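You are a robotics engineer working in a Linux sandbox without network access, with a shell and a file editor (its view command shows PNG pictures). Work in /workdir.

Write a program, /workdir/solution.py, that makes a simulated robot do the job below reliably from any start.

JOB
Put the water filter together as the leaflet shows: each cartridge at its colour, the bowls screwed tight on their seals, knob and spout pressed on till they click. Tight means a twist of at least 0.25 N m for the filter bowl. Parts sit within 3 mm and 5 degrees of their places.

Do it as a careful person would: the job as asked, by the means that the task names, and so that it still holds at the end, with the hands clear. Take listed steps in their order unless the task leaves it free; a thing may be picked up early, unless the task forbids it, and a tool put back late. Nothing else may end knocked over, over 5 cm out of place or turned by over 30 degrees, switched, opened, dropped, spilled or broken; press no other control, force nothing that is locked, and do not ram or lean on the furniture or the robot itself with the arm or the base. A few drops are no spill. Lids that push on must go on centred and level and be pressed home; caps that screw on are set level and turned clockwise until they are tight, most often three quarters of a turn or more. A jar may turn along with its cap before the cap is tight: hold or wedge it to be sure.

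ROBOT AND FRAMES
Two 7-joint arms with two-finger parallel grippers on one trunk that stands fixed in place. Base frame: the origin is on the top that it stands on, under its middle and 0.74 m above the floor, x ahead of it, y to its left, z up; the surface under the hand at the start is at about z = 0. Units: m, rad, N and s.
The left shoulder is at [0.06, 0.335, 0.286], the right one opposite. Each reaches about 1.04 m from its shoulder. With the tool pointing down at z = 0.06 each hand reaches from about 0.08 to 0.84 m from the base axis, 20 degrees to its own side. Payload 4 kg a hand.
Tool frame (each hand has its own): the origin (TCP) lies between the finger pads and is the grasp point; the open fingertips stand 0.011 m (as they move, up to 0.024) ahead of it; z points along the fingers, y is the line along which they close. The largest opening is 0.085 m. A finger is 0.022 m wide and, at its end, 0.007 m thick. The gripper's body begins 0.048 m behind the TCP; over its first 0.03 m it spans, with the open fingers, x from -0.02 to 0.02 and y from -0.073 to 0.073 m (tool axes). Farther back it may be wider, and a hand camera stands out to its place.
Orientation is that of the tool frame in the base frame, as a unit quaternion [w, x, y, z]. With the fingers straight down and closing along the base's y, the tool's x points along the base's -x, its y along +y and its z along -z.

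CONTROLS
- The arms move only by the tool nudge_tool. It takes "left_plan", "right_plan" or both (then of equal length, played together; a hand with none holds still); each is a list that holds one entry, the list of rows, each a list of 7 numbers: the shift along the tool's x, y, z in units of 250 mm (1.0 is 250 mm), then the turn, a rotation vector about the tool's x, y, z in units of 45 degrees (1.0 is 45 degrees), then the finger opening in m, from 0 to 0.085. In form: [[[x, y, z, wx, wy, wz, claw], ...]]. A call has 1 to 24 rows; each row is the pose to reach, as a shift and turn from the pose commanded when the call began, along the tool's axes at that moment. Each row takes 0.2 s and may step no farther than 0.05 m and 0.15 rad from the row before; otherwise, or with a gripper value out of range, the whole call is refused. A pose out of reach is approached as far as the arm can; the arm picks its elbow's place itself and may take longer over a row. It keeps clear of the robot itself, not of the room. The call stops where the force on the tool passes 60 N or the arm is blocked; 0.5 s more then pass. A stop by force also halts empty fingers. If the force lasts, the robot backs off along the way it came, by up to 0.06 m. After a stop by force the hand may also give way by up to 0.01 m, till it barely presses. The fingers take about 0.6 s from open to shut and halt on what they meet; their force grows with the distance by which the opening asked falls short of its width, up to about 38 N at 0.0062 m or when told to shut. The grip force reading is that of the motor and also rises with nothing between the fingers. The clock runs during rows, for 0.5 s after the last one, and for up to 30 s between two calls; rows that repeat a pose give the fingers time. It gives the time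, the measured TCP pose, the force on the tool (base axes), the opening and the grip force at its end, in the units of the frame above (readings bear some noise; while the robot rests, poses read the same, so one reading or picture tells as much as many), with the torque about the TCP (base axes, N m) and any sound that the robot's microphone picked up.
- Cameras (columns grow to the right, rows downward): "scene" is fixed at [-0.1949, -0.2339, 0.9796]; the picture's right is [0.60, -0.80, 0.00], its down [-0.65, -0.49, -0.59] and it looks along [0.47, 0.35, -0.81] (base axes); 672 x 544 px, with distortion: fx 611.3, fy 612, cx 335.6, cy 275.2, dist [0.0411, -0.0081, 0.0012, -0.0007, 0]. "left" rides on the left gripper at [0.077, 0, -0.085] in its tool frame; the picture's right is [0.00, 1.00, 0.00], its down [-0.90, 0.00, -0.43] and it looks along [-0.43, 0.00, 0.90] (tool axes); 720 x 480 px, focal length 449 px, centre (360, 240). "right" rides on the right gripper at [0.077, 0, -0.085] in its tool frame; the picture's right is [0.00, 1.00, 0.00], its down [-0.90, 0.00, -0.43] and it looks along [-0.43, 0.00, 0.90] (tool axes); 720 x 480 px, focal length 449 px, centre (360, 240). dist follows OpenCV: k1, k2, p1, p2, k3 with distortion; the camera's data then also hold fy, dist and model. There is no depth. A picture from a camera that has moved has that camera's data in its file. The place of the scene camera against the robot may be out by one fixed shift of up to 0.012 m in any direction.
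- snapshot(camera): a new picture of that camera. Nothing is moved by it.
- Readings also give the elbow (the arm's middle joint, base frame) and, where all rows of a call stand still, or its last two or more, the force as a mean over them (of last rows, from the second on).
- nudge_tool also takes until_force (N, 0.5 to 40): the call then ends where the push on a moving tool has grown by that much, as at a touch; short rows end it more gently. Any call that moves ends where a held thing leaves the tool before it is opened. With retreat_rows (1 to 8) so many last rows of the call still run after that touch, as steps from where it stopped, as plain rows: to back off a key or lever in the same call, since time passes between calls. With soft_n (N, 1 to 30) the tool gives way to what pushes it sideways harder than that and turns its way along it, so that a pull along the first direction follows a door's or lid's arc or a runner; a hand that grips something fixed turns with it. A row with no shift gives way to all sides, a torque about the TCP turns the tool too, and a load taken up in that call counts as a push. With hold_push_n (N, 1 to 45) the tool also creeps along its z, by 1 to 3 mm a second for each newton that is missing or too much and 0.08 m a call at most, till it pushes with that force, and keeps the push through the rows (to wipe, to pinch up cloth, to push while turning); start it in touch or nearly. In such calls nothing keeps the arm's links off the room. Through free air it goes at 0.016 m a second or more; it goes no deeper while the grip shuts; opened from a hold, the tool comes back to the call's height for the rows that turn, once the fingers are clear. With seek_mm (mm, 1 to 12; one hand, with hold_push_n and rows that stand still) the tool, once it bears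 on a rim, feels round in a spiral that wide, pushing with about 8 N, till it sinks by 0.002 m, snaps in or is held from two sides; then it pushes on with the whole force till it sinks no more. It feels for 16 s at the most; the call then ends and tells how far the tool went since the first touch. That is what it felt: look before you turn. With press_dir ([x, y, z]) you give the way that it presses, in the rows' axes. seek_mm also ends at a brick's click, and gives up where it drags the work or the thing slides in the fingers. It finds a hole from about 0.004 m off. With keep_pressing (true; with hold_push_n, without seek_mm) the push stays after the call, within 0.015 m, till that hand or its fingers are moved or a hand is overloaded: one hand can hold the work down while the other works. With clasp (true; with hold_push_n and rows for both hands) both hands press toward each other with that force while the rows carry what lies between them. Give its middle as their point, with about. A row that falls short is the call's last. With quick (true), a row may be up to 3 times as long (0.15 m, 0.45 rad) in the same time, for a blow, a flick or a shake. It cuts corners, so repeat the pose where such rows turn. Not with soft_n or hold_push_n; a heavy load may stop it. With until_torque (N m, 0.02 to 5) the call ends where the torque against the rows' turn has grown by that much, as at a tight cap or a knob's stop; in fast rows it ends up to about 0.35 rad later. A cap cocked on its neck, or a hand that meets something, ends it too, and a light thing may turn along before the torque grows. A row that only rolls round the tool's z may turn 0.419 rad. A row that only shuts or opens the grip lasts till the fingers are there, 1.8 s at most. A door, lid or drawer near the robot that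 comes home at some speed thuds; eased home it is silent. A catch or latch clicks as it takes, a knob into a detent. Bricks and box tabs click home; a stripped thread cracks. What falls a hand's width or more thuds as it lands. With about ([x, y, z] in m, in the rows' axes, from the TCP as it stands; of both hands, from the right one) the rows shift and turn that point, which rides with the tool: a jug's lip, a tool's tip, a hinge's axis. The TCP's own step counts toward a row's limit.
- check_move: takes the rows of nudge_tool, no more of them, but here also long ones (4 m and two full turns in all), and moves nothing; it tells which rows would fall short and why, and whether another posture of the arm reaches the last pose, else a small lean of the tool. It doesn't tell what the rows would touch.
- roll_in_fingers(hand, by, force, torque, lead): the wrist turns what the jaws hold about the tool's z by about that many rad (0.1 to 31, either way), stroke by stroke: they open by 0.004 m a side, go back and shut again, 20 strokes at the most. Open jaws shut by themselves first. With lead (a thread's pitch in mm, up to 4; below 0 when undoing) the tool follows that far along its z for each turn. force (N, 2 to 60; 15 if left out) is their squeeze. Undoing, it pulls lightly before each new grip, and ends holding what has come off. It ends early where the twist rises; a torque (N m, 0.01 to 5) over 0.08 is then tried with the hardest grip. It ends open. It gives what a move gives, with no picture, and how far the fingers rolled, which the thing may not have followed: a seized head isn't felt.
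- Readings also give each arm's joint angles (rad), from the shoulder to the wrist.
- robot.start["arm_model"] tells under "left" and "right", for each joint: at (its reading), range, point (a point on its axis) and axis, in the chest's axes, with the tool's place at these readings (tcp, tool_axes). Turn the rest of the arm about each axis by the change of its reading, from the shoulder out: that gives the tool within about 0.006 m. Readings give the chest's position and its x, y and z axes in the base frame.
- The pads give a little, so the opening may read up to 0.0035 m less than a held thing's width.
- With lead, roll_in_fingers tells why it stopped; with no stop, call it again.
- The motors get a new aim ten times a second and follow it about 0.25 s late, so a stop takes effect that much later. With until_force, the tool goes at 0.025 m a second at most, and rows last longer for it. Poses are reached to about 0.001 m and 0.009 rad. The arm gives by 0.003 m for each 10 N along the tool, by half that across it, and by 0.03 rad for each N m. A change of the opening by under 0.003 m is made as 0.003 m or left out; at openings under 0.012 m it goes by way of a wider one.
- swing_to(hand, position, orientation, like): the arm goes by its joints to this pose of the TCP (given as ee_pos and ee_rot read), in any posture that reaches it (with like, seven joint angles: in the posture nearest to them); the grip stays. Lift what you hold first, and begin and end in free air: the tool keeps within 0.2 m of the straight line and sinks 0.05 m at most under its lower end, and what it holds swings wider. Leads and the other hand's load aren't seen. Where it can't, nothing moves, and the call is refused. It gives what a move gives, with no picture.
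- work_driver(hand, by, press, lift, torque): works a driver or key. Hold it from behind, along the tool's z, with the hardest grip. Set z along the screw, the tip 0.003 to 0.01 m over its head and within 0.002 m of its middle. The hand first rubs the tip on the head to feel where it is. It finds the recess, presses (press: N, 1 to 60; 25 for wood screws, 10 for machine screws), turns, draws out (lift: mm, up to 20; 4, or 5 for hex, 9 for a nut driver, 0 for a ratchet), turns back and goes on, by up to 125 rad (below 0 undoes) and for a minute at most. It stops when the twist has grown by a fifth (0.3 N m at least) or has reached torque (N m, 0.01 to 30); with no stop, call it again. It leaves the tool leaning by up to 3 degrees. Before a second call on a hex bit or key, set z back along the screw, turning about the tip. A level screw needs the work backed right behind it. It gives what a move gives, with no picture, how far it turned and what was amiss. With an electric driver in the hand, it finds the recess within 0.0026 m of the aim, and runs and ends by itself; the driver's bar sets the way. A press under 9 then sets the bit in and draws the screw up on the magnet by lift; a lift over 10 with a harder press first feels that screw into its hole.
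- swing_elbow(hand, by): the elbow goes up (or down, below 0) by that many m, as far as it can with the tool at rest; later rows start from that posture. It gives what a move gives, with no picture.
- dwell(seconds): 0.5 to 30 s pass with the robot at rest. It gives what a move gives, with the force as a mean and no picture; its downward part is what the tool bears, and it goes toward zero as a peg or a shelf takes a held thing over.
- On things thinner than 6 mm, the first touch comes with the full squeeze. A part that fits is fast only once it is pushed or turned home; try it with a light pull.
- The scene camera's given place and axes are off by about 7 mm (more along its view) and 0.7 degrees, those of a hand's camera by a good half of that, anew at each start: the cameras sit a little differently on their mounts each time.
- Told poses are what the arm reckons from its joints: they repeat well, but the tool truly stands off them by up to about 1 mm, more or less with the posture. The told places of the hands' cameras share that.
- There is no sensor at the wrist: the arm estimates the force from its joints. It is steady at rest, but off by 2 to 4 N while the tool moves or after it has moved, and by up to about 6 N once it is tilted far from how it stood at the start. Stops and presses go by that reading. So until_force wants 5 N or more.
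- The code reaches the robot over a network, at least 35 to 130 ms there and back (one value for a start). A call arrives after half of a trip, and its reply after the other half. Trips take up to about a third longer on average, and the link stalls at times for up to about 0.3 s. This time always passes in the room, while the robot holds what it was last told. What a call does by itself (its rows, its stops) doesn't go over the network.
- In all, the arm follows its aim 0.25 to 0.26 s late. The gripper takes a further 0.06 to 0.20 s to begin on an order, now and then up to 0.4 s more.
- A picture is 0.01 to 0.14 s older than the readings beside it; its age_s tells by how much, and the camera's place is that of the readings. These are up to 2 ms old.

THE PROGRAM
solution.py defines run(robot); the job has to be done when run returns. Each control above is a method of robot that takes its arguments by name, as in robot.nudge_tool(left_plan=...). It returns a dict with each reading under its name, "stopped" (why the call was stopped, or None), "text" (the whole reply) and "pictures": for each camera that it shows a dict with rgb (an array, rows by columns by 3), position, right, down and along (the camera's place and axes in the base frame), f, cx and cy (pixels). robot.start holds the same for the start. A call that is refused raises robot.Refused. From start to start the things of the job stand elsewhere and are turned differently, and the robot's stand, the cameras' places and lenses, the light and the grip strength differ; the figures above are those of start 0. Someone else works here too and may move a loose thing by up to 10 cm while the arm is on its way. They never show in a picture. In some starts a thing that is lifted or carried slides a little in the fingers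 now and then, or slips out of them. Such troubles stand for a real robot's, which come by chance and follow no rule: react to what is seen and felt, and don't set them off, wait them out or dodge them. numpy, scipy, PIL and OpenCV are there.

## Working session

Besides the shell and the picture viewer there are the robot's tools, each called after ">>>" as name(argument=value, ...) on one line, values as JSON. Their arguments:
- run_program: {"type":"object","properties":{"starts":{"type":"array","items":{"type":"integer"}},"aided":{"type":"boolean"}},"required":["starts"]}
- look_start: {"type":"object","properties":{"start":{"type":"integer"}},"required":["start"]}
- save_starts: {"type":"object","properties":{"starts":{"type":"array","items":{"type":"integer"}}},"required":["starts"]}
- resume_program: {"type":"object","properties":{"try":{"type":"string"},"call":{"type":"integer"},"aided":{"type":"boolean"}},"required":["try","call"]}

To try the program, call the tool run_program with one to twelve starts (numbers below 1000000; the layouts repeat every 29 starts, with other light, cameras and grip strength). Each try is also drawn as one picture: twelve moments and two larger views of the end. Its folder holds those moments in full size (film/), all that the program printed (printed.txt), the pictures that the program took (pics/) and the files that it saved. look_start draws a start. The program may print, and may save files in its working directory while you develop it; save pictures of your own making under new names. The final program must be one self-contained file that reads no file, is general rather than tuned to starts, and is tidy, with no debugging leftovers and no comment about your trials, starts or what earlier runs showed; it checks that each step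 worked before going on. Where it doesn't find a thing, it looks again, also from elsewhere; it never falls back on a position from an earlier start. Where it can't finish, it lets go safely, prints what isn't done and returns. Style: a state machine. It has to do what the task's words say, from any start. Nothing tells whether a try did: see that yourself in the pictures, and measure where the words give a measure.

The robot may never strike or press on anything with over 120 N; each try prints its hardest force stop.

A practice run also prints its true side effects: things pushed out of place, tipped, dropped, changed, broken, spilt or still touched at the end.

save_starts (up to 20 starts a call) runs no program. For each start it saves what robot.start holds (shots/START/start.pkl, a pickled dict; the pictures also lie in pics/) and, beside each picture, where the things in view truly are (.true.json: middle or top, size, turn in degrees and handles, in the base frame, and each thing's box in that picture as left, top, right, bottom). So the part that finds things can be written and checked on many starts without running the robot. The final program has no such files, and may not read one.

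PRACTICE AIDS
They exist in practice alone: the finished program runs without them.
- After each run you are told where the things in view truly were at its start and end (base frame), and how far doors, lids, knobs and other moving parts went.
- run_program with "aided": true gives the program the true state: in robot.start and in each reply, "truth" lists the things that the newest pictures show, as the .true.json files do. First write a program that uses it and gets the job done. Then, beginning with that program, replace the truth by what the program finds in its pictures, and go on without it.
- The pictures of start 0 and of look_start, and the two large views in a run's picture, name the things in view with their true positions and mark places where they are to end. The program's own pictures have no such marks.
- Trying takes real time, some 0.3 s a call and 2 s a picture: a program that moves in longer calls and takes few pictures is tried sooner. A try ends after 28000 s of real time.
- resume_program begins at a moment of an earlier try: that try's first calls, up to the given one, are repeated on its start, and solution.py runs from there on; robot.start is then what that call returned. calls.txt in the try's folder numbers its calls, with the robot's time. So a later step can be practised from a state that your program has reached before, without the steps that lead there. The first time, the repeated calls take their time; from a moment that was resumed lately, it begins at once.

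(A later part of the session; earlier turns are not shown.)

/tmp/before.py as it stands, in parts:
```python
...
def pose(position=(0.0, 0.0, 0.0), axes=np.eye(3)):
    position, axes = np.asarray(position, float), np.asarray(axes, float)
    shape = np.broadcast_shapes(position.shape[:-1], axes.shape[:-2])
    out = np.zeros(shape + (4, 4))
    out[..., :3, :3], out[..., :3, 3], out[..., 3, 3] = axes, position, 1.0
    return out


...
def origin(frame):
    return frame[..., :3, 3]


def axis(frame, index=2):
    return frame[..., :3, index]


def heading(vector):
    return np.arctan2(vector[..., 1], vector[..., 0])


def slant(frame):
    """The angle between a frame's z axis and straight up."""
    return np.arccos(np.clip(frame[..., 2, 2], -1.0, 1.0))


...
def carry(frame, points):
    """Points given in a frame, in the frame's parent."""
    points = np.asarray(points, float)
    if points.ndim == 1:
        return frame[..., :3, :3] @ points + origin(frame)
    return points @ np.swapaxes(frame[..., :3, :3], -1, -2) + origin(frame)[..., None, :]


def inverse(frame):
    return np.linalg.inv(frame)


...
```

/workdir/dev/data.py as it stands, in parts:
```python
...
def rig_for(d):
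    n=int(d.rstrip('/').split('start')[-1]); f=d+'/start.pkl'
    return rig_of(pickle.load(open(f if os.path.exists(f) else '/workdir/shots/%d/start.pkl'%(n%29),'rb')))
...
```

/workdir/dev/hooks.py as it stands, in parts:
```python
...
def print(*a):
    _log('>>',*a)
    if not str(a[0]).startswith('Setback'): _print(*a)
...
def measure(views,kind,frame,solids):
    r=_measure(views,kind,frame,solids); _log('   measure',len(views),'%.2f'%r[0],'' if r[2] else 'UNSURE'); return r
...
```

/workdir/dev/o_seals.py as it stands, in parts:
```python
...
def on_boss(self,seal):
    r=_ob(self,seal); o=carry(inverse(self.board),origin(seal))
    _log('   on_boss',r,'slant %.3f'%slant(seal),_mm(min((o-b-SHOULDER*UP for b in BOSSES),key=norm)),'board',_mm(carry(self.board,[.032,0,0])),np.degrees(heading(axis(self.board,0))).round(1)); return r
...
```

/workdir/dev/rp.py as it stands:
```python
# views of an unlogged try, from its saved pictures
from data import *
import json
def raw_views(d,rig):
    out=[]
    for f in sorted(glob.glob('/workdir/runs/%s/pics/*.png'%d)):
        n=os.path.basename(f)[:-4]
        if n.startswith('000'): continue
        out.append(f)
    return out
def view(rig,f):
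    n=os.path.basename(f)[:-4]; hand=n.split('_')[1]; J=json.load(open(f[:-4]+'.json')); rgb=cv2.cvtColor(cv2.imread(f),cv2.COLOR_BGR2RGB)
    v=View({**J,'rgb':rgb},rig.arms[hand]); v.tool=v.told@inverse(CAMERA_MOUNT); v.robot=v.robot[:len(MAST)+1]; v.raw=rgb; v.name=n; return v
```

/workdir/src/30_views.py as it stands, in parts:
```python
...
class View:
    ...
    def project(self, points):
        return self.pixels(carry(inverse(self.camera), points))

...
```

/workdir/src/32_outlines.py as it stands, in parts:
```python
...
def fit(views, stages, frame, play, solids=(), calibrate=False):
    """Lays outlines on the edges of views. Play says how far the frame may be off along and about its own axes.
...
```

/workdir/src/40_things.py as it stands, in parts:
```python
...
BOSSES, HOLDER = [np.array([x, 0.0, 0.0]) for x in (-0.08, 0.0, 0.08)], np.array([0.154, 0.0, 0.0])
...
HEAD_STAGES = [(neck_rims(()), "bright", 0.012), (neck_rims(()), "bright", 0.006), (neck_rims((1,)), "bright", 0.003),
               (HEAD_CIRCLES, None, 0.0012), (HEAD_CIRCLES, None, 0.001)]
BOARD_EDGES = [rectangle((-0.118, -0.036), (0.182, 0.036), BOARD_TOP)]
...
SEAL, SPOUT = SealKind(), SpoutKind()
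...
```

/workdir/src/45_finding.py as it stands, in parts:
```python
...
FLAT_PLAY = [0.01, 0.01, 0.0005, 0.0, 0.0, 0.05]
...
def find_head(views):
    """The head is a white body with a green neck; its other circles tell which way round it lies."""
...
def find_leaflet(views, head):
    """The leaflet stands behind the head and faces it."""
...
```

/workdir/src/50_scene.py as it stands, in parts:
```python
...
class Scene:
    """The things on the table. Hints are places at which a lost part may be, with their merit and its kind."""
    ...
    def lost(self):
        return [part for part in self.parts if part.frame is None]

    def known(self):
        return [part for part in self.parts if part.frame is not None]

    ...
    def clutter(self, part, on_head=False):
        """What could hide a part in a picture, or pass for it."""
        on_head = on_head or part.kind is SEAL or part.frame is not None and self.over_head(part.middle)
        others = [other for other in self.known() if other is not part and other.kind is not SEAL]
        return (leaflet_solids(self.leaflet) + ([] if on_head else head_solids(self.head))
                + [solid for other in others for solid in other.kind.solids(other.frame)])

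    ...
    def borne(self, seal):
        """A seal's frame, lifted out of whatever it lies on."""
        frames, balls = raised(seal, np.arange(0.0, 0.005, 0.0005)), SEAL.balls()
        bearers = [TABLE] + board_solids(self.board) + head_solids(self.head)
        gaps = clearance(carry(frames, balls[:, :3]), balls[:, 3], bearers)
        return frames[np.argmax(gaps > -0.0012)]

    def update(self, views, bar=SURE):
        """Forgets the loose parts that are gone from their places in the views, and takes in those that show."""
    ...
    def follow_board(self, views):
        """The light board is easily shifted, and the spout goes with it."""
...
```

```bash
cd /workdir && cat src/45_finding.py
```

```text
# ---------------------------------------------------------------- finding things

FLAT_PLAY = [0.01, 0.01, 0.0005, 0.0, 0.0, 0.05]


def pooled(views, layer, outlines, frames, gap, solids=()):
    """The contrast of outlines over all views, and how many whole outlines' worth of them is in sight."""
    match, shown = np.sum([contrast(view, view.clear(solids), layer, outlines, frames, gap) for view in views], axis=0)
    return match / np.maximum(shown, 1e-6), shown


def find_head(views):
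    """The head is a white body with a green neck; its other circles tell which way round it lies."""
    found = []
    for view in views:
        green = (view.layers["green"] * view.clear() > 0.5).astype(np.uint8)
        _, _, stats, centres = cv2.connectedComponentsWithStats(green)
        spots = view.at_height(centres[1:][stats[1:, cv2.CC_STAT_AREA] > 100], 0.042) * [1, 1, 0]
        if not len(spots):
            continue
        necks = pose(spots[:, None, None], spin(np.arange(90)[:, None] * np.pi / 45))
        frames = (necks @ pose(-np.array(NECKS))).reshape(-1, 4, 4)
        match, shown = contrast(view, view.clear(), "grey", HEAD_BODY, frames, 0.014)
        for frame in frames[np.argsort(-match)[:8]][np.sort(-match)[:8] < -0.5]:
            frame, share = fit([view], HEAD_STAGES, frame, FLAT_PLAY)
            found.append((share * contrast(view, view.clear(), "grey", HEAD_BODY, frame[None], 0.014)[0][0], frame))
    merit, head = max(found, key=lambda item: item[0], default=(0.0, None))
    return head if merit > 0.5 else None


def neck_colours(views, head):
    """The neck that shows each cartridge's colour, or None where the pictures don't tell."""
    green, light = np.zeros((2, len(NECKS)))
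    ring = 0.009 * axis(spin(np.arange(8) * np.pi / 4), 0) + 0.042 * UP
    for view in views:
        pixels = view.project(carry(head, np.array(NECKS)[:, None] + ring))
        if sample(view.clear(), pixels).min() > 0.99:
            green += sample(view.layers["green"], pixels).mean(axis=1)
            light += sample(view.light, pixels).mean(axis=1)
    if green.max() < 0.3:
        return None
    black, white = sorted(set(range(len(NECKS))) - {green.argmax()}, key=lambda i: light[i])
    return {"white": NECKS[white], "green": NECKS[green.argmax()], "black": NECKS[black]}


def find_leaflet(views, head):
    """The leaflet stands behind the head and faces it."""
    x, y, yaw = np.meshgrid(np.arange(-0.16, 0.25, 0.015), np.arange(0.14, 0.36, 0.012), np.arange(-0.5, 0.51, 0.06))
    frames = head @ pose(np.column_stack([x.ravel(), y.ravel(), 0 * x.ravel()]), spin(yaw.ravel()))
    match, shown = pooled(views, "grey", LEAFLET_EDGES, frames, 0.012, head_solids(head)[:1])
    best = np.argmax(match * shown / (shown + 0.3))
    stages = [(LEAFLET_EDGES, "grey", reach) for reach in (0.02, 0.01)]
    return fit(views, stages, frames[best], FLAT_PLAY)[0] if match[best] > 0.5 and shown[best] > 0.3 else None


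def fit_board(views, board, solids=(), reach=0.004):
    stages = [(BOARD_EDGES, "bright", wide) for wide in (reach, reach / 2) if wide > 0.004]
    stages += [(BOARD_EDGES, None, close) for close in (0.004, 0.002, 0.0015)]
    return fit(views, stages, board, [reach, reach / 2, 0.0, 0.0, 0.0, 5 * reach], solids)


def hangs(view, board, height):
    """Whether a view shows the board lifted by that much at its holder, and not flat."""
    lifted = board @ pose(BOARD_END, lean(-height / norm(HOLDER - BOARD_END))) @ pose(-BOARD_END)
    return fit_board([view], lifted)[1] > max(fit_board([view], board)[1] + 0.15, 0.55)


def find_board(views, seals):
    """The board lies under the row of seals, and its edges tell at which end the holder is."""
    found = []
    for first, second in itertools.permutations([origin(seal) * [1, 1, 0] for seal in seals], 2):
        for a, b in itertools.combinations(BOSSES, 2):
            if abs(norm(second - first) - norm(b - a)) < 0.006:
                board = pose(first, spin(heading(second - first))) @ pose(-a)
                held = sum(min(norm(origin(inverse(board) @ seal)[:2] - boss[:2]) for boss in BOSSES) < 0.006
                           for seal in seals)
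                found.append((held + fit_board(views, board)[1], board))
    return max(found, key=lambda item: item[0], default=(0.0, None))[1]


def guesses(view, kind, floors, solids):
    """Rough poses in which a part would explain what the view shows, the likeliest first."""
    clear = view.clear(solids)
    scale = view.focal / view.camera[2, 3]
    mask = (view.layers[kind.layer] > 0.5).astype(np.uint8)
    wide = cv2.distanceTransform(mask, cv2.DIST_L2, 3) > 0.05 * scale
    mask[(cv2.distanceTransform(1 - wide.astype(np.uint8), cv2.DIST_L2, 3) < 0.055 * scale) | (clear == 0)] = 0
    nearness = cv2.distanceTransform(1 - mask, cv2.DIST_L2, 3) / scale
    step = max(round(kind.gap * scale), 2)
    seeds = step * np.argwhere(nearness[::step, ::step] < (kind.radius if kind is SEAL else 0.002))[:, ::-1]
    covered = np.where(clear > 0, ramp(nearness, 0.004, 0.0), 0.6).astype(np.float32)
    frames = []
    for rest in (raised(rest, floor) for floor in floors for rest in kind.rests):
        shifts = view.at_height(seeds, carry(rest, kind.middle)[2]) * [1, 1, 0]
        cover = sample(covered, view.project(carry(rest, kind.core) + shifts[:, None])).mean(axis=1)
        frames.append(shifted(rest, shifts[cover > 0.55]))
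    frames = np.concatenate(frames)
    frames = frames[::len(frames) // 12000 + 1]
    if len(frames):
        match, shown = contrast(view, clear, kind.layer, kind.rough, frames, 1.25 * kind.gap)
        merit = match / np.maximum(shown, 0.7)
        while merit.max() > 0.3:
            best = frames[merit.argmax()]
            near = norm(carry(frames, kind.middle) - carry(best, kind.middle)) < max(kind.radius, 0.025)
            merit[near & (np.abs(slant(frames) - slant(best)) < 1.0)] = 0.0
            yield best


def tumbled(views, solids, bearers):
    """Rough poses of a spout that leans on the bearers: random tries creep toward its streak in all the views."""
    line, chance, reach = SPOUT.outline[0].middles - SPOUT.middle, np.random.default_rng(0), 0.03
    streaks = [(view.layers["streak"] * view.clear(solids) > 0.5).astype(np.uint8) for view in views]
    maps = [ramp(cv2.distanceTransform(1 - streak, cv2.DIST_L2, 3), reach * view.focal / view.camera[2, 3], 0.0)
            for view, streak in zip(views, streaks)]

    def misses(points):
        return reach * (1 - np.array([sample(near, view.project(points)) for view, near in zip(views, maps)]))

    def merit(frames, width):
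        points = carry(frames, line)
        unborne = ramp(np.abs(clearance(points, 0.004, bearers)), 0.003, 0.003 + 3 * width)
        return np.exp(-misses(points) / width).mean(axis=(0, -1)) - 0.2 * unborne - ramp(slant(frames), 2.0, 2.5)

    pixels = 3 * np.argwhere(streaks[0][::3, ::3])[:, ::-1]
    seeds = np.concatenate([views[0].at_height(pixels, height) for height in np.arange(0.004, 0.16, 0.004)])
    seeds = seeds[misses(seeds).max(axis=0) < 0.001]
    if not len(seeds):
        return []
    frames = pose(chance.choice(seeds, 60000), turn(2 * chance.normal(size=(60000, 3))))
    frames = frames @ pose(-chance.choice(line, len(frames)))
    for width in np.geomspace(0.014, 0.002, 12):
        frames = frames[np.argsort(-merit(frames, width))[:round(3e6 * width ** 2)]]
        steps = 0.6 * width * np.linspace(0.0, 1.0, 40)[:, None] * chance.normal(size=(len(frames), 40, 6))
        tries = frames[:, None] @ pose(steps[..., :3], turn(steps[..., 3:] * [20, 20, 40]))
        frames = tries[np.arange(len(tries)), merit(tries, width).argmax(axis=1)]
    return list(frames @ pose(-SPOUT.middle))


def fit_about(views, stages, frame, pivot, play, solids=()):
    """Fits a part whose play is given along and about the axes of another frame, the pivot."""
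    to_part = inverse(pivot) @ frame

    def placed(outline):
        def seen(eyes):
            points, outward, stretch = outline(carry(inverse(to_part), eyes))
            return carry(to_part, points), outward @ to_part[:3, :3].T, stretch @ to_part[:3, :3].T
        return seen

    stages = [([placed(outline) for outline in outlines], layer, reach) for outlines, layer, reach in stages]
    pivot, share = fit(views, stages, pivot, play, solids)
    return pivot @ to_part, share


def refit(views, kind, frame, reach, solids=(), resting=False):
    """Fits a part near a pose. One that is resting can only shift and turn on what bears it."""
    play = [reach, reach, 0.0, 0.0, 0.0, 0.2] if resting else [reach] * 3 + [20 * reach] * 3
    return fit_about(views, kind.stages(reach), frame, pose(carry(frame, kind.middle)), play, solids)


def offset_from(view, kind, frame, solids):
    """How far sideways of a frame a close view shows the resting part; None if it isn't thereabouts."""
    middle, play = carry(frame, kind.middle), [0.004, 0.004, 0.001, 0.0, 0.0, 0.2]
    seen, share = fit_about([view], kind.stages(0.004), frame, pose(middle), play, solids)
    near = share > 0.3 and norm((origin(seen) - origin(frame))[:2]) < 0.005
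    return (carry(seen, kind.middle) - middle) * [1, 1, 0] if near else None


def sits(view, kind, home, solids):
    """Whether a view shows the part at its place on the head."""
    if kind is SEAL:
        frame, share = refit([view], kind, home, 0.003, solids)
    else:
        stages = [(kind.details, None, reach) for reach in (0.003, 0.002, 0.001)]
        frame, share = fit([view], stages, home, [0.002, 0.002, 0.0003, 0.02, 0.02, 0.1 * (kind is SPOUT)], solids)
    distance, angle = apart(frame, home)
    return share > 0.5 and distance < 0.0045 and (angle if kind is SPOUT else slant(frame)) < 0.1


def fit_in_hand(views, tool, kind, frame, taken):
    """Where a held part truly is. Since the hand took it, at the pose taken, it may have slid down and swung."""
    play = [0.003, 0.002, 0.003, 0.2, 0.15, 0.1] if kind is SEAL else [0.003, 0.0004, 0.003, 0.008, 0.06, 0.008]
    was_up = tool[:3, :3] @ taken[2, :3]
    ups = unit([UP, UP + was_up, was_up]) if was_up[2] < 0.9 else [UP]
    tries = [(tool, 0.0015, 0.0)]
    for (slide, up), swing in itertools.product([(0, UP), *itertools.product((1, 2, 3), ups)], range(-2, 3)):
        pivot = shifted(tool, -0.008 * slide * up) @ pose(axes=lean(0.12 * swing))
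        tries.append((pivot, 0.007, 0.05 + 0.03 * (slide + abs(swing))))
    best, merit = frame, 0.35
    for pivot, reach, doubt in tries:
        held, share = fit_about(views, kind.stages(reach), pivot @ inverse(tool) @ frame, pivot, play)
        if share - doubt > merit:
            best, merit = held, share - doubt
    return best


def in_sight(view, kind, frame, solids):
    return contrast(view, view.clear(solids), kind.layer, kind.outline, frame[None], kind.gap)[1][0]


def likeness(views, kind, frame, solids):
    """How much of a part's outline at that pose has its colour inside and not outside, from 0 to 1."""
    match, shown = np.hstack([contrast(view, view.clear(solids), kind.layer, kind.outline, frame[None], kind.gap)
                              for view in views])
    return float(match.sum() / max(shown.sum(), 1e-6) * min(shown.max() / 0.75, 1.0))


def right_shade(views, kind, frame, solids):
    """One if a white or black cartridge looks as it should, nil if not, and between if no view tells.

    Light and shade make their sides much alike, but only the black one is darker than its own collars.
    """
    if kind not in (CARTRIDGES["white"], CARTRIDGES["black"]):
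        return 1.0
    around = axis(spin(np.arange(16) * np.pi / 8), 0)
    heights = np.array([0.025, 0.04, 0.052, 0.064, 0.079, 0.002, 0.005, 0.008, 0.096, 0.099, 0.102])
    points, sides, collars = carry(frame, heights[:, None, None] * UP + kind.radius * around), [], []
    for view in views:
        pixels = view.project(points)
        facing = np.sum(around @ frame[:3, :3].T * unit(origin(view.camera) - points), axis=-1) > 0.25
        light, shown = sample(view.light, pixels), facing & (sample(view.clear(solids), pixels) > 0.99)
        if shown[:5].sum() > 3 and shown[5:].any():
            sides.append(np.median(light[:5][shown[:5]]))
            collars.append(max(np.median(ring[seen]) for ring, seen in zip(light[5:], shown[5:]) if seen.any()))
    if not sides:
        return 0.65
    ringed = np.mean(collars) - np.mean(sides) > 0.55
    return float(ringed if kind is CARTRIDGES["black"] else not ringed and np.mean(sides) > -0.5)


def turned_over(kind, frame):
    return frame @ pose(kind.length * UP, np.diag([1.0, -1.0, -1.0]))


def hollowness(views, frame):
    """Above nil if the end of a knob at that frame shows a dark hole, below if it is plain, nil if it is hidden."""
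    around, votes = KNOB.radius * axis(spin(np.arange(16) * np.pi / 8), 0), []
    for view in views:
        inner, outer = (view.project(carry(frame, share * around)) for share in (0.12, 0.75))
        if sample(view.clear(), outer).min() > 0.99 and axis(frame) @ unit(origin(frame) - origin(view.camera)) > 0.25:
            votes.append(np.median(sample(view.light, outer)) - np.median(sample(view.light, inner)) - 0.2)
    return float(np.clip(np.mean(votes), -0.2, 0.2)) if votes else 0.0


def appraise(views, kind, frame, solids, resting=True):
    """Fits a part near a pose; returns how well edges and colour bear it out, from 0 to 1, and its frame.

    A colourless part stands out only against the table.
    """
    views = [view for view in views if in_sight(view, kind, frame, solids) > 0.3]
    if not views:
        return 0.0, frame
    frame, merit = refit(views, kind, frame, 0.007, solids, resting and kind is not SEAL)
    if kind.layer not in ("grey", "streak") or kind.lowest(frame) < BOARD_TOP:
        merit += (likeness(views, kind, frame, solids) - merit) * (0.45 if kind in (BOWL, SPOUT) else 0.6)
    if kind is KNOB:
        merit += 0.25 * (hollowness(views, frame) - hollowness(views, turned_over(kind, frame)))
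    return merit * right_shade(views, kind, frame, solids), frame


def same_pose(kind, a, b):
    if kind is SPOUT:
        return norm(carry(a, kind.core) - carry(b, kind.core)).max() < 0.008
    return norm(carry(a, kind.middle) - carry(b, kind.middle)) < 0.004 and abs(axis(a) @ axis(b)) > 0.98


def candidates(views, kind, starts, solids):
    """The appraisals of a part at rough poses, either way round where its ends differ, the best first."""
    found, tried = [], []
    for start in starts:
        if not any(same_pose(kind, start, other) for other in tried):
            ends = [start, turned_over(kind, start)] if kind in (BOWL, KNOB) else [start]
            found += [appraise(views, kind, end, solids) for end in ends]
            tried += [start, found[-1][1]]
    return sorted(found, key=lambda item: -item[0])


def or_leaning(views, kind, merit, frame, solids):
    """An appraisal of a part that rests flat, unless the views fit much better with one that leans on something."""
    if sum(in_sight(view, kind, frame, solids) > 0.3 for view in views) < 2:
        return merit, frame
    leaning = appraise(views, kind, frame, solids, resting=False)
    askew = kind is SPOUT and slant(frame) > 0.3 and carry(frame, kind.middle)[2] > 0.01
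    return leaning if leaning[0] > merit + 0.12 * (not askew) else (merit, frame)


def rough_poses(views, kind, solids, floor=0.0):
    floors = (floor, SHOULDER, DECK) if kind is SEAL else (floor,)
    return [guess for view in views for guess in itertools.islice(guesses(view, kind, floors, solids), 8)]


def measure(views, kind, frame, solids):
    """The merit and the pose of a part near a frame, and whether the views leave no doubt which way round it is."""
    near = [guess for guess in rough_poses(views, kind, solids)
            if norm(carry(guess, kind.middle) - carry(frame, kind.middle)) < 0.02 + kind.length / 4]
    found = candidates(views, kind, [frame] + near, solids)
    merit, frame = found[0]
    rivals = [rival for rival, other in found if axis(other) @ axis(frame) < 0.8]
    sure = kind not in (BOWL, KNOB) or all(rival < merit - 0.04 for rival in rivals)
    return (*or_leaning(views, kind, merit, frame, solids), sure)
```

```bash
cd /workdir/dev && cat > z7.py <<'E'
from rp import *
rig=rig_for('/workdir/runs/071_start526'); F=raw_views('067_start526',rig); V=[view(rig,f) for f in F[:36]]
s=Scene(rig); s.head=find_head(V[:3]); s.leaflet=find_leaflet(V[:3],s.head); heads={}
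def cal(views):
    a=views[0].arm; head=heads.get(a,fit(views[:1],HEAD_STAGES,s.head,FLAT_PLAY)[0])
    for _ in range(2): head,share=fit(views,HEAD_STAGES,pose(origin(head)*[1,1,0],head[:3,:3]),[0.01,0.01,0.0002,0,0,.03],calibrate=True)
    heads[a]=s.head=head; print(a.name,(origin(head)*1000).round(1),share,(origin(a.lens)*1000).round(1))
bd=lambda b:((carry(b,[.032,0,0])*1000).round(1),np.degrees(heading(axis(b,0))).round(1), (carry(b,np.array(BOSSES))*1000).round(1).tolist())
def show(t):
    print(t,[(p.kind.name,(origin(p.frame)*1000).round(1),round(float(slant(p.frame)),2)) for p in s.known() if p.kind in(SEAL,SPOUT)],bd(s.board), [p.kind.name for p in s.lost()])
cal(V[3:5]); cal(V[5:7]); s.update(V[:7]); show('stock')
s.update(V[7:9]); show('s1')
s.update(V[9:11]); show('s2')
cal(V[3:5]+V[11:15]); cal(V[5:7]+V[15:19])
for a,b in ((19,20),(22,23),(25,26)):
    print(V[a].name,V[b].name)
    s.update([V[a]]); s.update([V[b]]); show('upd')
    vs=[V[a],V[b]]
    s.follow_board(vs); show('fb')
    for p in s.known():
        if p.kind is SEAL:
            merit,frame,sure=measure(vs,SEAL,p.frame,s.clutter(p)); fr=s.borne(frame)
            print(merit,(origin(frame)*1000).round(1),(origin(fr)*1000).round(1),slant(fr),s.on_boss(fr))
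E
python z7.py; cat ../runs/067_start526/calls.txt | sed -n 98,125p
```

```text
left [394.2  89.3  -0. ] 0.821103308822948 [ 1.  -0.2 -5.6]
right [398.   92.1   0. ] 0.9981000893518086 [-1.5 -4.8 -2.5]
stock [('seal', array([268.2,  61.6,  25.1]), 0.1), ('seal', array([265. , 139.5,  27.7]), 0.13), ('spout', array([271.4, -14. ,  11.5]), 0.03)] (array([266.3, 107.6,   0. ]), np.float64(-87.6), [[261.6, 219.5, 0.0], [265.0, 139.5, 0.0], [268.3, 59.6, 0.0]]) ['seal', 'bowl']
s1 [('seal', array([268.2,  61.6,  25.1]), 0.1), ('seal', array([265. , 139.5,  27.7]), 0.13), ('spout', array([271.4, -14. ,  11.5]), 0.03)] (array([266.3, 107.6,   0. ]), np.float64(-87.6), [[261.6, 219.5, 0.0], [265.0, 139.5, 0.0], [268.3, 59.6, 0.0]]) ['seal']
s2 [('seal', array([268.2,  61.6,  25.1]), 0.1), ('seal', array([261.1, 140.8,  19.4]), 0.01), ('seal', array([255.2, 220.9,  20. ]), 0.02), ('spout', array([271.4, -14. ,  11.5]), 0.03)] (array([266.3, 107.6,   0. ]), np.float64(-87.6), [[261.6, 219.5, 0.0], [265.0, 139.5, 0.0], [268.3, 59.6, 0.0]]) []
left [395.4  89.4  -0.5] 0.8352529455476669 [-0.1 -2.7 -3.9]
right [3.971e+02 9.190e+01 3.000e-01] 0.7562551405169107 [-0.6 -2.  -3.2]
101_left 104_left
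upd [('seal', array([264.6,  60.2,  19.4]), 0.03), ('seal', array([261.1, 140.8,  19.4]), 0.01), ('seal', array([255.2, 220.9,  20. ]), 0.02), ('spout', array([271.4, -14. ,  11.5]), 0.03)] (array([266.3, 107.6,   0. ]), np.float64(-87.6), [[261.6, 219.5, 0.0], [265.0, 139.5, 0.0], [268.3, 59.6, 0.0]]) []
fb [('seal', array([264.6,  60.2,  19.4]), 0.03), ('seal', array([261.1, 140.8,  19.4]), 0.01), ('seal', array([255.2, 220.9,  20. ]), 0.02), ('spout', array([269.1, -20.7,  11.5]), 0.03)] (array([262.3, 100.8,   0. ]), np.float64(-86.8), [[256.2, 212.6, 0.0], [260.6, 132.7, 0.0], [265.0, 52.8, 0.0]]) []
0.9128567833807435 [264.3  60.   18.5] [264.3  60.   18.5] 0.01021415322287698 False
0.9241449695001313 [260.  140.1  18.7] [260.  140.1  18.7] 0.0036527501961926088 False
0.9240932386785912 [255.7 220.1  19. ] [255.7 220.1  19. ] 0.022469456215719264 False
128_left 131_left
upd [('seal', array([264.6,  60.2,  19.4]), 0.03), ('seal', array([261.1, 140.8,  19.4]), 0.01), ('seal', array([255.2, 220.9,  20. ]), 0.02), ('spout', array([269.1, -20.7,  11.5]), 0.03)] (array([262.3, 100.8,   0. ]), np.float64(-86.8), [[256.2, 212.6, 0.0], [260.6, 132.7, 0.0], [265.0, 52.8, 0.0]]) []
fb [('seal', array([264.6,  60.2,  19.4]), 0.03), ('seal', array([261.1, 140.8,  19.4]), 0.01), ('seal', array([255.2, 220.9,  20. ]), 0.02), ('spout', array([268.9, -19.5,  11.5]), 0.03)] (array([262.2, 102. ,   0. ]), np.float64(-86.8), [[256.0, 213.8, 0.0], [260.4, 134.0, 0.0], [264.8, 54.1, 0.0]]) []
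0.9150478585659487 [264.2  59.8  18.3] [264.2  59.8  18.3] 0.004970095893130231 False
0.9475300571201571 [259.8 140.   18.8] [259.8 140.   18.8] 0.012900309879259884 False
0.9039623534714644 [255.5 220.2  18.7] [255.5 220.2  18.7] 0.013930201474864241 False
153_left 156_left
upd [('seal', array([264.6,  60.2,  19.4]), 0.03), ('seal', array([261.1, 140.8,  19.4]), 0.01), ('seal', array([255.2, 220.9,  20. ]), 0.02), ('spout', array([268.9, -19.5,  11.5]), 0.03)] (array([262.2, 102. ,   0. ]), np.float64(-86.8), [[256.0, 213.8, 0.0], [260.4, 134.0, 0.0], [264.8, 54.1, 0.0]]) []
fb [('seal', array([264.6,  60.2,  19.4]), 0.03), ('seal', array([261.1, 140.8,  19.4]), 0.01), ('seal', array([255.2, 220.9,  20. ]), 0.02), ('spout', array([269. , -20.4,  11.5]), 0.03)] (array([262.3, 101.1,   0. ]), np.float64(-86.8), [[256.1, 212.9, 0.0], [260.5, 133.0, 0.0], [265.0, 53.1, 0.0]]) []
0.9147505608885182 [264.5  59.9  18.5] [264.5  59.9  18.5] 0.0071208778439047025 False
0.925054073467196 [260.2 140.1  19. ] [260.2 140.1  19. ] 0.005469554528837893 False
0.9279938943803756 [255.7 220.   19.1] [255.7 220.   19.1] 0.01877425665231756 False
98 213.2 s swing_to
99 216.2 s swing_to
100 219.4 s swing_to
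101 222.9 s swing_to
102 226.1 s swing_to
103 226.2 s snapshot
104 226.6 s check_move
105 229.3 s nudge_tool
106 229.4 s snapshot
107 233.8 s swing_to
108 237.0 s swing_to
109 240.3 s swing_to
110 244.1 s swing_to
111 247.0 s swing_to
112 248.0 s nudge_tool
113 248.2 s snapshot
114 249.1 s nudge_tool
115 250.0 s nudge_tool
116 253.6 s nudge_tool
117 254.4 s nudge_tool
118 254.5 s check_move
119 256.3 s nudge_tool
120 259.8 s swing_to
121 263.6 s swing_to
122 266.5 s swing_to
123 270.1 s swing_to
124 273.3 s swing_to
125 273.4 s snapshot
```

```bash
cd /workdir && grep -n "BOARD\|SHOULDER\|BOSS\|HOLDER" src/40_things.py src/55_plans.py; sed -n 1,200p src/32_outlines.py
```

```text
src/40_things.py:7:BOSSES, HOLDER = [np.array([x, 0.0, 0.0]) for x in (-0.08, 0.0, 0.08)], np.array([0.154, 0.0, 0.0])
src/40_things.py:8:DECK, BOARD_TOP, SHOULDER = 0.034, 0.008, 0.02
src/40_things.py:9:BOARD_END = np.array([-0.118, 0.0, 0.0])
src/40_things.py:10:IN_HOLDER = pose(HOLDER + 0.0215 * UP, lean(0.033)) @ pose(-0.01 * UP)
src/40_things.py:26:BOARD_EDGES = [rectangle((-0.118, -0.036), (0.182, 0.036), BOARD_TOP)]
src/40_things.py:44:    return [Block(board, [-0.118, -0.036, 0.0], [0.182, 0.036, BOARD_TOP]), post(board, HOLDER, 0.01, 0.032)
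src/40_things.py:45:            ] + [post(board, boss, *size) for boss in BOSSES for size in ((0.0256, SHOULDER), (0.0212, 0.025))]
src/55_plans.py:185:    return upright @ pose(np.outer(rises, UP), lean(-rises / norm(HOLDER - BOARD_END)))
# ---------------------------------------------------------------- outlines
# An outline, seen from eyes (k, 1, 3) given in its own frame, returns its points, their outward directions and the
# stretch of outline that each stands for, which is nil where the point is hidden.

BATCH = 1000


class Turned:
    """A body turned about z. Its profile lists (radius, height) with the material on the left.

    The corners listed as creases show where both their faces do, or from all sides if the body is clear.
    """

    def __init__(self, profile, count=40, creases=(), only=None, place=(0.0, 0.0, 0.0), clear=False):
        self.profile, self.place, self.clear = np.array(profile, float), np.array(place, float), clear
        steps = np.diff(self.profile, axis=0)
        self.normals = unit(steps[:, ::-1] * [1, -1])
        self.radial = axis(spin((np.arange(count) + 0.5) * 2 * np.pi / count), 0)
        convex = np.sum(self.normals[:-1] * steps[1:], axis=1) < 0
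        self.rims = [(i + 1, convex[i], i + 1 in creases) for i in range(len(convex)) if only is None or i + 1 in only]
        counts = np.round(norm(steps) / self.profile[:, 0].max() * count / 8).astype(int)
        self.walls = [(i, n) for i, n in enumerate(counts) if n and abs(self.normals[i, 0]) > 0.5 and only is None]

    def __call__(self, eyes):
        eyes, pieces = eyes - self.place, []
        for i, convex, crease in self.rims:
            points = self.profile[i, 0] * self.radial + self.profile[i, 1] * UP
            faces = [across * self.radial + upward * UP for across, upward in self.normals[i - 1:i + 1]]
            first, second = (np.sum(face * (eyes - points), axis=-1) > 0 for face in faces)
            shown = (first ^ second) & convex | (first & second | self.clear) & crease
            stretch = np.cross(UP, self.radial) * 2 * np.pi * self.profile[i, 0] / len(points)
            pieces.append((points, sum(faces), stretch * shown[..., None]))
        for i, count in self.walls:
            step, (across, upward) = (self.profile[i + 1] - self.profile[i]) / count, self.normals[i]
            radii, heights = (self.profile[i] + np.outer(np.arange(count) + 0.5, step)).T[..., None]
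            offset = self.profile[i] @ self.normals[i] - upward * eyes[..., 2]
            cosine = offset / (across * norm(eyes[..., :2]) + 1e-12)
            for side in (-1, 1):
                angle = heading(eyes) + side * np.arccos(np.clip(cosine, -1, 1))
                radial = np.stack([np.cos(angle), np.sin(angle), 0 * angle], axis=-1)
                stretch = (step[0] * radial + step[1] * UP) * (np.abs(cosine) < 1)[..., None]
                pieces.append((radii * radial + heights * UP, radial * across, stretch))
        points, outward, stretch = joined(pieces)
        return points + self.place, outward, stretch


class Tube:
    """A bent tube along a line of points."""

    def __init__(self, line, radius):
        self.middles, self.steps, self.radius = (line[1:] + line[:-1]) / 2, np.diff(line, axis=0), radius

    def __call__(self, eyes):
        across = unit(np.cross(self.steps, self.middles - eyes))
        return joined([(self.middles + side * self.radius * across, side * across, self.steps) for side in (-1, 1)])


class Border:
    """The straight edges of a flat face, given by its corners."""

    def __init__(self, corners, spacing=0.012, sides=None):
        corners, pieces = np.array(corners, float), []
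        for i in range(len(corners)) if sides is None else sides:
            edge = corners[(i + 1) % len(corners)] - corners[i]
            count = math.ceil(norm(edge) / spacing)
            points = corners[i] + np.outer((np.arange(count) + 0.5) / count, edge)
            pieces.append((points[None], corners[i] + edge / 2 - corners.mean(axis=0), edge / count))
        self.piece = joined(pieces)

    def __call__(self, eyes):
        return joined([(self.piece[0] + 0 * eyes, *self.piece[1:])])


def joined(pieces):
    return tuple(np.concatenate(arrays, axis=1) for arrays in zip(*(np.broadcast_arrays(*piece) for piece in pieces)))


def cylinder(radius, length, count=40, **options):
    return Turned([(0.0, 0.0), (radius, 0.0), (radius, length), (0.0, length)], count, **options)


def rectangle(low, high, height, **options):
    return Border([(low[0], low[1], height), (high[0], low[1], height), (high[0], high[1], height),
                   (low[0], high[1], height)], **options)


def trace(view, outlines, frames):
    """Outlines at frames (k, 4, 4) in a view: their points, and those points' pixels, normals and lengths."""
    relative = inverse(view.camera) @ frames
    points, outward, stretch = joined([outline(origin(inverse(relative))[:, None]) for outline in outlines])
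    seen, rotation = carry(relative, points), np.swapaxes(relative[:, :3, :3], 1, 2)
    plane = np.cross(stretch @ rotation, seen)
    plane *= np.sign(np.sum(plane * (outward @ rotation), axis=-1))[..., None]
    lengths = norm(plane[..., :2]) * view.focal / np.maximum(seen[..., 2], 0.005) ** 2 * (seen[..., 2] > 0.02)
    return points, view.pixels(seen), unit(plane[..., :2]), lengths


def contrast(view, clear, layer, outlines, frames, gap):
    """How much of each outline has the colour inside and not outside, and how much of it is in sight, as shares."""
    if len(frames) > BATCH:
        return np.hstack([contrast(view, clear, layer, outlines, frames[i:i + BATCH], gap)
                          for i in range(0, len(frames), BATCH)])
    _, pixels, normals, lengths = trace(view, outlines, frames)
    step = normals * np.maximum(gap * view.focal / norm(origin(frames) - origin(view.camera)), 1.5)[:, None, None]
    shown = lengths * sample(clear, pixels + step) / np.maximum(lengths.sum(axis=1, keepdims=True), 1e-9)
    match = sample(view.layers[layer], pixels - step) * (1 - sample(view.layers[layer], pixels + step))
    return (shown * match).sum(axis=1), shown.sum(axis=1)


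class Sighting:
    """The edges of a view within reach of an outline: those of a colour's layer, or without one, any."""

    def __init__(self, view, clear, layer, outlines, frame, reach):
        points, pixels, normals, lengths = (item[0] for item in trace(view, outlines, frame[None]))
        shown = (lengths > 0.05) & (sample(clear, pixels) > 0.99)
        self.view, self.points, self.pixels, self.normals = view, points[shown], pixels[shown], normals[shown]
        self.weights = np.minimum(lengths[shown], 6.0) / 6.0
        self.span = max(reach * view.focal / np.median(norm(carry(frame, points) - origin(view.camera))), 2.0)
        count = round(2 * min(self.span, 60.0))
        offsets = np.arange(-count - 2, count + 3) / 2
        beside = np.multiply.outer([-1.0, 0.0, 1.0], self.normals[:, ::-1] * [1, -1])
        places = (self.pixels + beside)[:, :, None] + offsets[:, None] * self.normals[:, None]
        lines = sample(view.layers[layer] if layer else view.rgb, places).mean(axis=0)
        drop = lines[:, :-2] - lines[:, 2:]
        strength = drop / 0.06 if layer else norm(drop) / (1.5 + 0.035 * lines[:, 1:-1].mean(axis=2))
        before, here, after = strength[:, :-2], strength[:, 1:-1], strength[:, 2:]
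        self.peaks = np.where((here >= before) & (here > after), here, 0.0).astype(np.float32)
        between_samples = 0.25 * (before - after) / np.minimum(before - 2 * here + after, -1e-6)
        self.offsets = offsets[2:-2] + np.clip(between_samples, -0.25, 0.25)

    def shifts(self, frame):
        """How far each point of the outline moves outward, in pixels, when it is put at that frame."""
        return np.sum((self.view.project(carry(frame, self.points)) - self.pixels) * self.normals, axis=1)

    def strongest(self):
        """For each point, the offset of the likeliest edge, and whether there is one."""
        merit = self.peaks * (self.peaks > 1) / (1 + (self.offsets / self.span) ** 2)
        best = (np.arange(len(merit)), merit.argmax(axis=1))
        return self.offsets[best], merit[best] > 0

    def votes(self, shifts, blur):
        """How much of the outline lies on edges for each row of shifts, give or take that many pixels."""
        spread = gaussian_filter1d(ramp(self.peaks, 0.6, 2.0), 2 * blur, axis=1, mode="constant") * 5 * blur
        table = np.pad(np.tanh(1.3 * spread), ((0, 0), (1, 1))) * self.weights[:, None].astype(np.float32)
        columns = np.clip(2 * shifts + table.shape[1] / 2, 0, table.shape[1] - 1).astype(np.int32)
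        return table.ravel()[columns + np.arange(len(table), dtype=np.int32) * table.shape[1]].sum(axis=1)


def moved(frame, change):
    """The frame shifted and turned by six numbers along its own axes."""
    return frame @ pose(change[:3], turn(change[3:]))


def hunt(sightings, slopes, state):
    """The step from a state that lays most of the outlines on edges: a swarm of tries that draws ever closer."""
    weight = sum(sighting.weights.sum() for sighting in sightings)
    stiffness = sum(slope.T * sighting.weights @ slope / sighting.span ** 2
                    for sighting, slope in zip(sightings, slopes))
    chance, steps = np.random.default_rng(0), np.zeros((1, len(state)))
    for width in (0.45, 0.2, 0.12, 0.07, 0.04):
        precision = stiffness / weight * len(state) / (2 * width) ** 2 + np.eye(len(state)) / (2 * width)
        spread = np.linalg.cholesky(np.linalg.inv(precision))
        tries = np.resize(steps, (2000, len(state))) + chance.normal(size=(2000, len(state))) @ spread.T
        steps = np.vstack([steps, tries]).astype(np.float32)
        merit = sum(sighting.votes(steps @ slope.T.astype(np.float32), max(0.4 * width * sighting.span, 0.8))
                    for sighting, slope in zip(sightings, slopes))
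        steps = steps[np.argsort(0.01 * weight * np.sum((state + steps) ** 2, axis=1) - merit)[:60]]
    return steps[0]


def fit(views, stages, frame, play, solids=(), calibrate=False):
    """Lays outlines on the edges of views. Play says how far the frame may be off along and about its own axes.

    Each stage is outlines, a layer (or None) and a reach in m. Returns the frame and the share of the outline in
    sight that lies on an edge. With calibrate, the way the camera sits on its mount is fitted as well.
    """
    arm, clears = views[0].arm, [view.clear(solids) for view in views]
    play = np.append(play, [0.006] * 3 + [0.01] * 3 if calibrate else [0.0] * 6)
    basis, lens, state, share = np.diag(play)[:, play > 0], arm.lens, np.zeros(np.count_nonzero(play)), 0.0

    def placed(values):
        change = basis @ values
        arm.lens = moved(lens, change[6:])
        return moved(frame, change[:6])

    def shifts(values):
        current = placed(values)
        return np.concatenate([sighting.shifts(current) for sighting in sightings])

    def slopes():
        nearby = np.column_stack([shifts(state + 1e-3 * step) for step in np.eye(len(state))])
        return (nearby - shifts(state)[:, None]) / 1e-3

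    for outlines, layer, reach in stages:
        sightings = [Sighting(view, clear, layer, outlines, placed(state), reach) for view, clear in zip(views, clears)]
        sizes = [len(sighting.points) for sighting in sightings]
        offsets, hits = (np.concatenate(items) for items in zip(*(sighting.strongest() for sighting in sightings)))
        if hits.sum() < 8:
            return placed(0 * state), 0.0
        if layer is None and reach > 0.002:
```

```bash
cd /workdir/dev && cat >> z7.py <<'E'
ims=[]
for v in (V[19],V[20]):
    im=cv2.cvtColor(v.raw,cv2.COLOR_RGB2BGR).copy()
    for o in BOARD_EDGES:
        pts,_,_=o(carry(inverse(s.board),origin(v.camera))[None])
        px=v.project(carry(s.board,pts.reshape(-1,3)))
        for p in px: cv2.circle(im,(int(round(p[0])),int(round(p[1]))),1,(0,0,255),-1)
    ims.append(im)
cv2.imwrite('../view/m.png',np.hstack(ims))
E
python z7.py | tail -1
```

```text
0.9279938943803756 [255.7 220.   19.1] [255.7 220.   19.1] 0.01877425665231756 False
```

View /workdir/view/m.png

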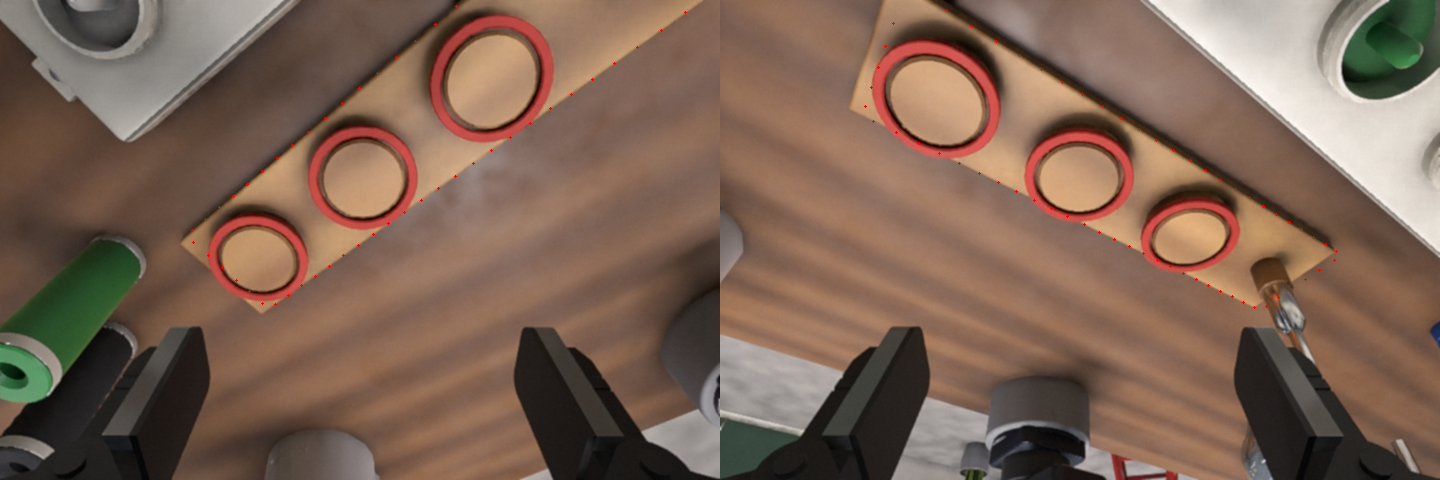

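```bash
cd /workdir && ls runs/067_start526 runs/067_start526/film | head -40; sed -n 1,140p src/40_things.py; grep -n "def clear" -A28 src/30_views.py
```

```text
runs/067_start526:
calls.txt
film
film.png
pics
printed.txt
solution.py

runs/067_start526/film:
00_0s.png
01_34s.png
02_97s.png
03_150s.png
04_210s.png
05_297s.png
06_467s.png
07_646s.png
08_843s.png
09_1012s.png
10_1271s.png
11_1472s.png
# ---------------------------------------------------------------- the things
# The head's frame stands under its middle neck, x toward the tap end, y toward its back. The board's stands under
# its middle boss, x toward the spout's holder. A part's stands at the end that goes onto the head, z upward.

NECKS = [np.array([x, 0.0, 0.0]) for x in (-0.088, 0.0, 0.088)]
STEM, SOCKET = np.array([0.175, -0.027, 0.0]), np.array([0.1751, 0.018, 0.0])
BOSSES, HOLDER = [np.array([x, 0.0, 0.0]) for x in (-0.08, 0.0, 0.08)], np.array([0.154, 0.0, 0.0])
DECK, BOARD_TOP, SHOULDER = 0.034, 0.008, 0.02
BOARD_END = np.array([-0.118, 0.0, 0.0])
IN_HOLDER = pose(HOLDER + 0.0215 * UP, lean(0.033)) @ pose(-0.01 * UP)
TABLE = Block(pose(), [-2.0, -2.0, -0.5], [2.0, 2.0, 0.0])


def disc(place, radius, height, count=32):
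    return Turned([(radius, 0.0), (radius, height), (0.0, height)], count, creases=(1,), only=(1,), place=place)


def neck_rims(creases):
    return [Turned([(0.0222, 0.05), (0.0203, 0.05), (0.0203, DECK)], 48, creases, (1,), neck) for neck in NECKS]


HEAD_BODY = [rectangle((-0.134, -0.0475), (0.214, 0.0475), 0.025, spacing=0.025)]
HEAD_CIRCLES = neck_rims((1,)) + [disc(STEM, 0.012, 0.042), disc(SOCKET, 0.0106, 0.056)]
HEAD_STAGES = [(neck_rims(()), "bright", 0.012), (neck_rims(()), "bright", 0.006), (neck_rims((1,)), "bright", 0.003),
               (HEAD_CIRCLES, None, 0.0012), (HEAD_CIRCLES, None, 0.001)]
BOARD_EDGES = [rectangle((-0.118, -0.036), (0.182, 0.036), BOARD_TOP)]
LEAFLET_FACE = [(-0.21, 0, 0.265), (-0.21, -0.0965, 0), (0.21, -0.0965, 0), (0.21, 0, 0.265)]
LEAFLET_EDGES = [Border(LEAFLET_FACE, 0.03, (0, 1, 2))]


def post(frame, place, radius, height, foot=0.0):
    return Rod(carry(frame, place + foot * UP), carry(frame, place + height * UP), radius)


def head_solids(head):
    return [Block(head, [-0.134, -0.0475, 0.0], [0.214, 0.0475, DECK]),
            Block(head, [-0.156, -0.012, 0.0], [0.236, 0.012, 0.007]),
            Rod(carry(head, [-0.104, 0.04, 0.017]), carry(head, [-0.104, 0.066, 0.017]), 0.007),
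            post(head, STEM, 0.012, 0.042), post(head, STEM, 0.0035, 0.053), post(head, SOCKET, 0.0106, 0.056)
            ] + [post(head, neck, *size) for neck in NECKS for size in ((0.0225, 0.05), (0.005, 0.06))]


def board_solids(board):
    return [Block(board, [-0.118, -0.036, 0.0], [0.182, 0.036, BOARD_TOP]), post(board, HOLDER, 0.01, 0.032)
            ] + [post(board, boss, *size) for boss in BOSSES for size in ((0.0256, SHOULDER), (0.0212, 0.025))]


def leaflet_solids(leaflet):
    """The two leaves of the folded card."""
    return [Block(leaflet @ pose([0.0, side * 0.0965, 0.0], turn([side * 0.349, 0.0, 0.0])),
                  [-0.215, -0.008, 0.0], [0.215, 0.008, 0.287]) for side in (-1, 1)]


class Kind:
    """A kind of part: its size, its looks and the ways it can rest on a flat top."""

    def __init__(self, name, layer, radius, length, outline, details=()):
        self.name, self.layer, self.radius, self.length = name, layer, radius, length
        self.outline, self.details = list(outline), list(details) or list(outline)
        self.rough = [cylinder(radius, length, 12)]
        self.middle, self.gap = length / 2 * UP, 0.004
        self.core = np.outer(np.linspace(0.15, 0.85, 5), length * UP)
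        self.rods = [(np.zeros(3), length * UP, radius)]
        self.rests = np.concatenate([pose(self.middle)[None], self.lying(12, np.pi)]) @ pose(-self.middle)
        self.stagings = np.concatenate([self.rests[:1], self.lying(6) @ pose(-self.middle)])

    def lying(self, count, sweep=2 * np.pi):
        """Poses of the part's middle as it lies on its side, x upward."""
        return pose(self.radius * UP, spin(np.arange(count) * sweep / count) @ lean(-np.pi / 2))

    def stages(self, reach):
        """How to fit the part from that far off: by its colour where it has only one, else by all its edges at once."""
        coarse = (self.outline, self.layer) if self.layer in ("red", "blue") else (self.details, None)
        return [(*coarse, reach), (*coarse, max(reach / 2.5, 0.002)),
                (self.details, None, 0.0015), (self.details, None, 0.001)]

    def solids(self, frame):
        return [Rod(carry(frame, a), carry(frame, b), radius) for a, b, radius in self.rods]

    def balls(self):
        """Balls that fill the part."""
        return np.array([[*point, radius] for a, b, radius in self.rods for point in
                         np.linspace(a + 0.7 * radius * unit(b - a), b - 0.7 * radius * unit(b - a), 4)])

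    def lowest(self, frame):
        balls = self.balls()
        return np.min(carry(frame, balls[:, :3])[:, 2] - balls[:, 3])

    def set_on(self, frame, spot):
        """The frame, tilted as it is, at which the part touches the table over a spot."""
        return shifted(frame, spot - carry(frame, self.middle) * [1, 1, 0] - self.lowest(frame) * UP)


class SealKind(Kind):
    WALL = 0.0268

    def __init__(self):
        section = [(0.0244, 0.005), (0.0244, 0.0), (0.0293, 0.0), (0.0293, 0.005), (0.0244, 0.005), (0.0244, 0.0)]
        super().__init__("seal", "red", 0.0293, 0.005, [Turned(section, 48, only=(1, 2, 3, 4))])
        self.rough, self.gap = [Turned(section, 12, only=(1, 2, 3, 4))], 0.002
        corners = self.WALL * axis(spin(np.arange(13) * np.pi / 6), 0) + self.middle
        self.core, self.rods = corners[1:], [(a, b, 0.0026) for a, b in zip(corners, corners[1:])]
        tilts = np.concatenate([np.eye(3)[None], spin(np.arange(8) * np.pi / 4) @ lean(0.35)])
        self.rests = pose(self.middle, tilts) @ pose(-self.middle)
        self.stagings = self.rests[:1]

    def balls(self):
        return np.column_stack([self.core, np.full(len(self.core), 0.003)])


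class SpoutKind(Kind):
    """The spout; its gooseneck reaches out along x. The tube mirrors the table but for a bright streak."""

    def __init__(self):
        bend = np.array([(0, 52), (0, 67), (0, 82), (0, 97), (0, 112), (0.4, 121), (4, 132), (11.2, 140), (20.6, 145),
                         (31, 146.6), (42, 146.3), (52.9, 142), (59.6, 132), (60.5, 121), (60.5, 105)]) / 1000
        line = np.insert(CubicSpline(np.arange(len(bend)), bend)(np.linspace(0, len(bend) - 1, 43)), 1, 0.0, axis=1)
        boss = Turned([(0.0, 0.0205), (0.0087, 0.0205), (0.0087, 0.045), (0.0037, 0.0505)], 24)
        streak = Tube(np.vstack([0.003 * UP, 0.027 * UP, line[::3]]), 0.002)
        super().__init__("spout", "streak", 0.0085, 0.151, [streak], [Tube(line, 0.0037), boss])
        self.line, self.rough, self.core, self.middle, self.gap = line, [streak], line[::6], line[8], 0.002
        self.rods = [(np.zeros(3), 0.0205 * UP, 0.004), (0.0205 * UP, 0.05 * UP, 0.0085)]
        self.rods += [(line[a], line[b], 0.0045) for a, b in itertools.pairwise((0, 15, 21, 27, 33, 37, 42))]
        self.rests = np.concatenate([self.lying(48) @ pose([-0.0025, 0, 0], lean(-0.05) @ spin(side * np.pi / 2))
                                     for side in (-1, 1)]) @ pose(-self.middle)
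        self.stagings = self.rests[::8]


def cartridge_kind(colour):
    """A cartridge is the same at both ends: a bore with a bevel, and a white collar."""
    end = np.array([(0.0, 3.0), (5.5, 3.0), (8.4, 0.0), (17.0, 0.0), (18.0, 1.6), (18.0, 8.6), (17.7, 20.0)]) / 1000
    creases = (1, 2, 3, 10, 11, 12) + (() if colour == "white" else (4, 5, 8, 9))
    body = Turned(np.vstack([end, end[::-1] * [1, -1] + [0.0, 0.104]]), 32, creases)
    layer = "green" if colour == "green" else "grey"
    return Kind(f"{colour} cartridge", layer, 0.018, 0.104, [cylinder(0.0177, 0.104)], [body])


SEAL, SPOUT = SealKind(), SpoutKind()
CARTRIDGES = {colour: cartridge_kind(colour) for colour in ("white", "green", "black")}
KNOB_PROFILE = [(0.0, 0.0), (0.0135, 0.0), (0.0135, 0.023), (0.012, 0.025), (0.0, 0.025)]
75:    def clear(self, solids=()):
76-        """One where neither the robot nor any of the solids is in the picture, else zero."""
77-        mask = np.ones(self.light.shape, np.float32)
78-        hulls = [carry(self.tool, hull) for hull in finger_hulls(self.opening)]
79-        for hull in hulls + [solid.corners() for solid in self.robot + list(solids)]:
80-            seen = carry(inverse(self.camera), hull)
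81-            front, behind = seen[seen[:, 2] > 0.01], seen[seen[:, 2] <= 0.01]
82-            shares = (front[:, None, 2:] - 0.01) / (front[:, None, 2:] - behind[:, 2:])
83-            seen = np.vstack([front, (front[:, None] + shares * (behind - front[:, None])).reshape(-1, 3)])
84-            if len(seen):
85-                cv2.fillConvexPoly(mask, cv2.convexHull(np.clip(self.pixels(seen), -3e4, 3e4).astype(np.int32)), 0.0)
86-        return cv2.erode(mask, np.ones((7, 7), np.uint8), borderValue=0.0)
87-
88-    def shows(self, points, margin):
89-        """Which of the points are in the picture with that much around them."""
90-        room = cv2.distanceTransform(self.clear().astype(np.uint8), cv2.DIST_L2, 3)
91-        return sample(room, self.project(points)) * norm(points - origin(self.camera)) > margin * self.focal
92-
```

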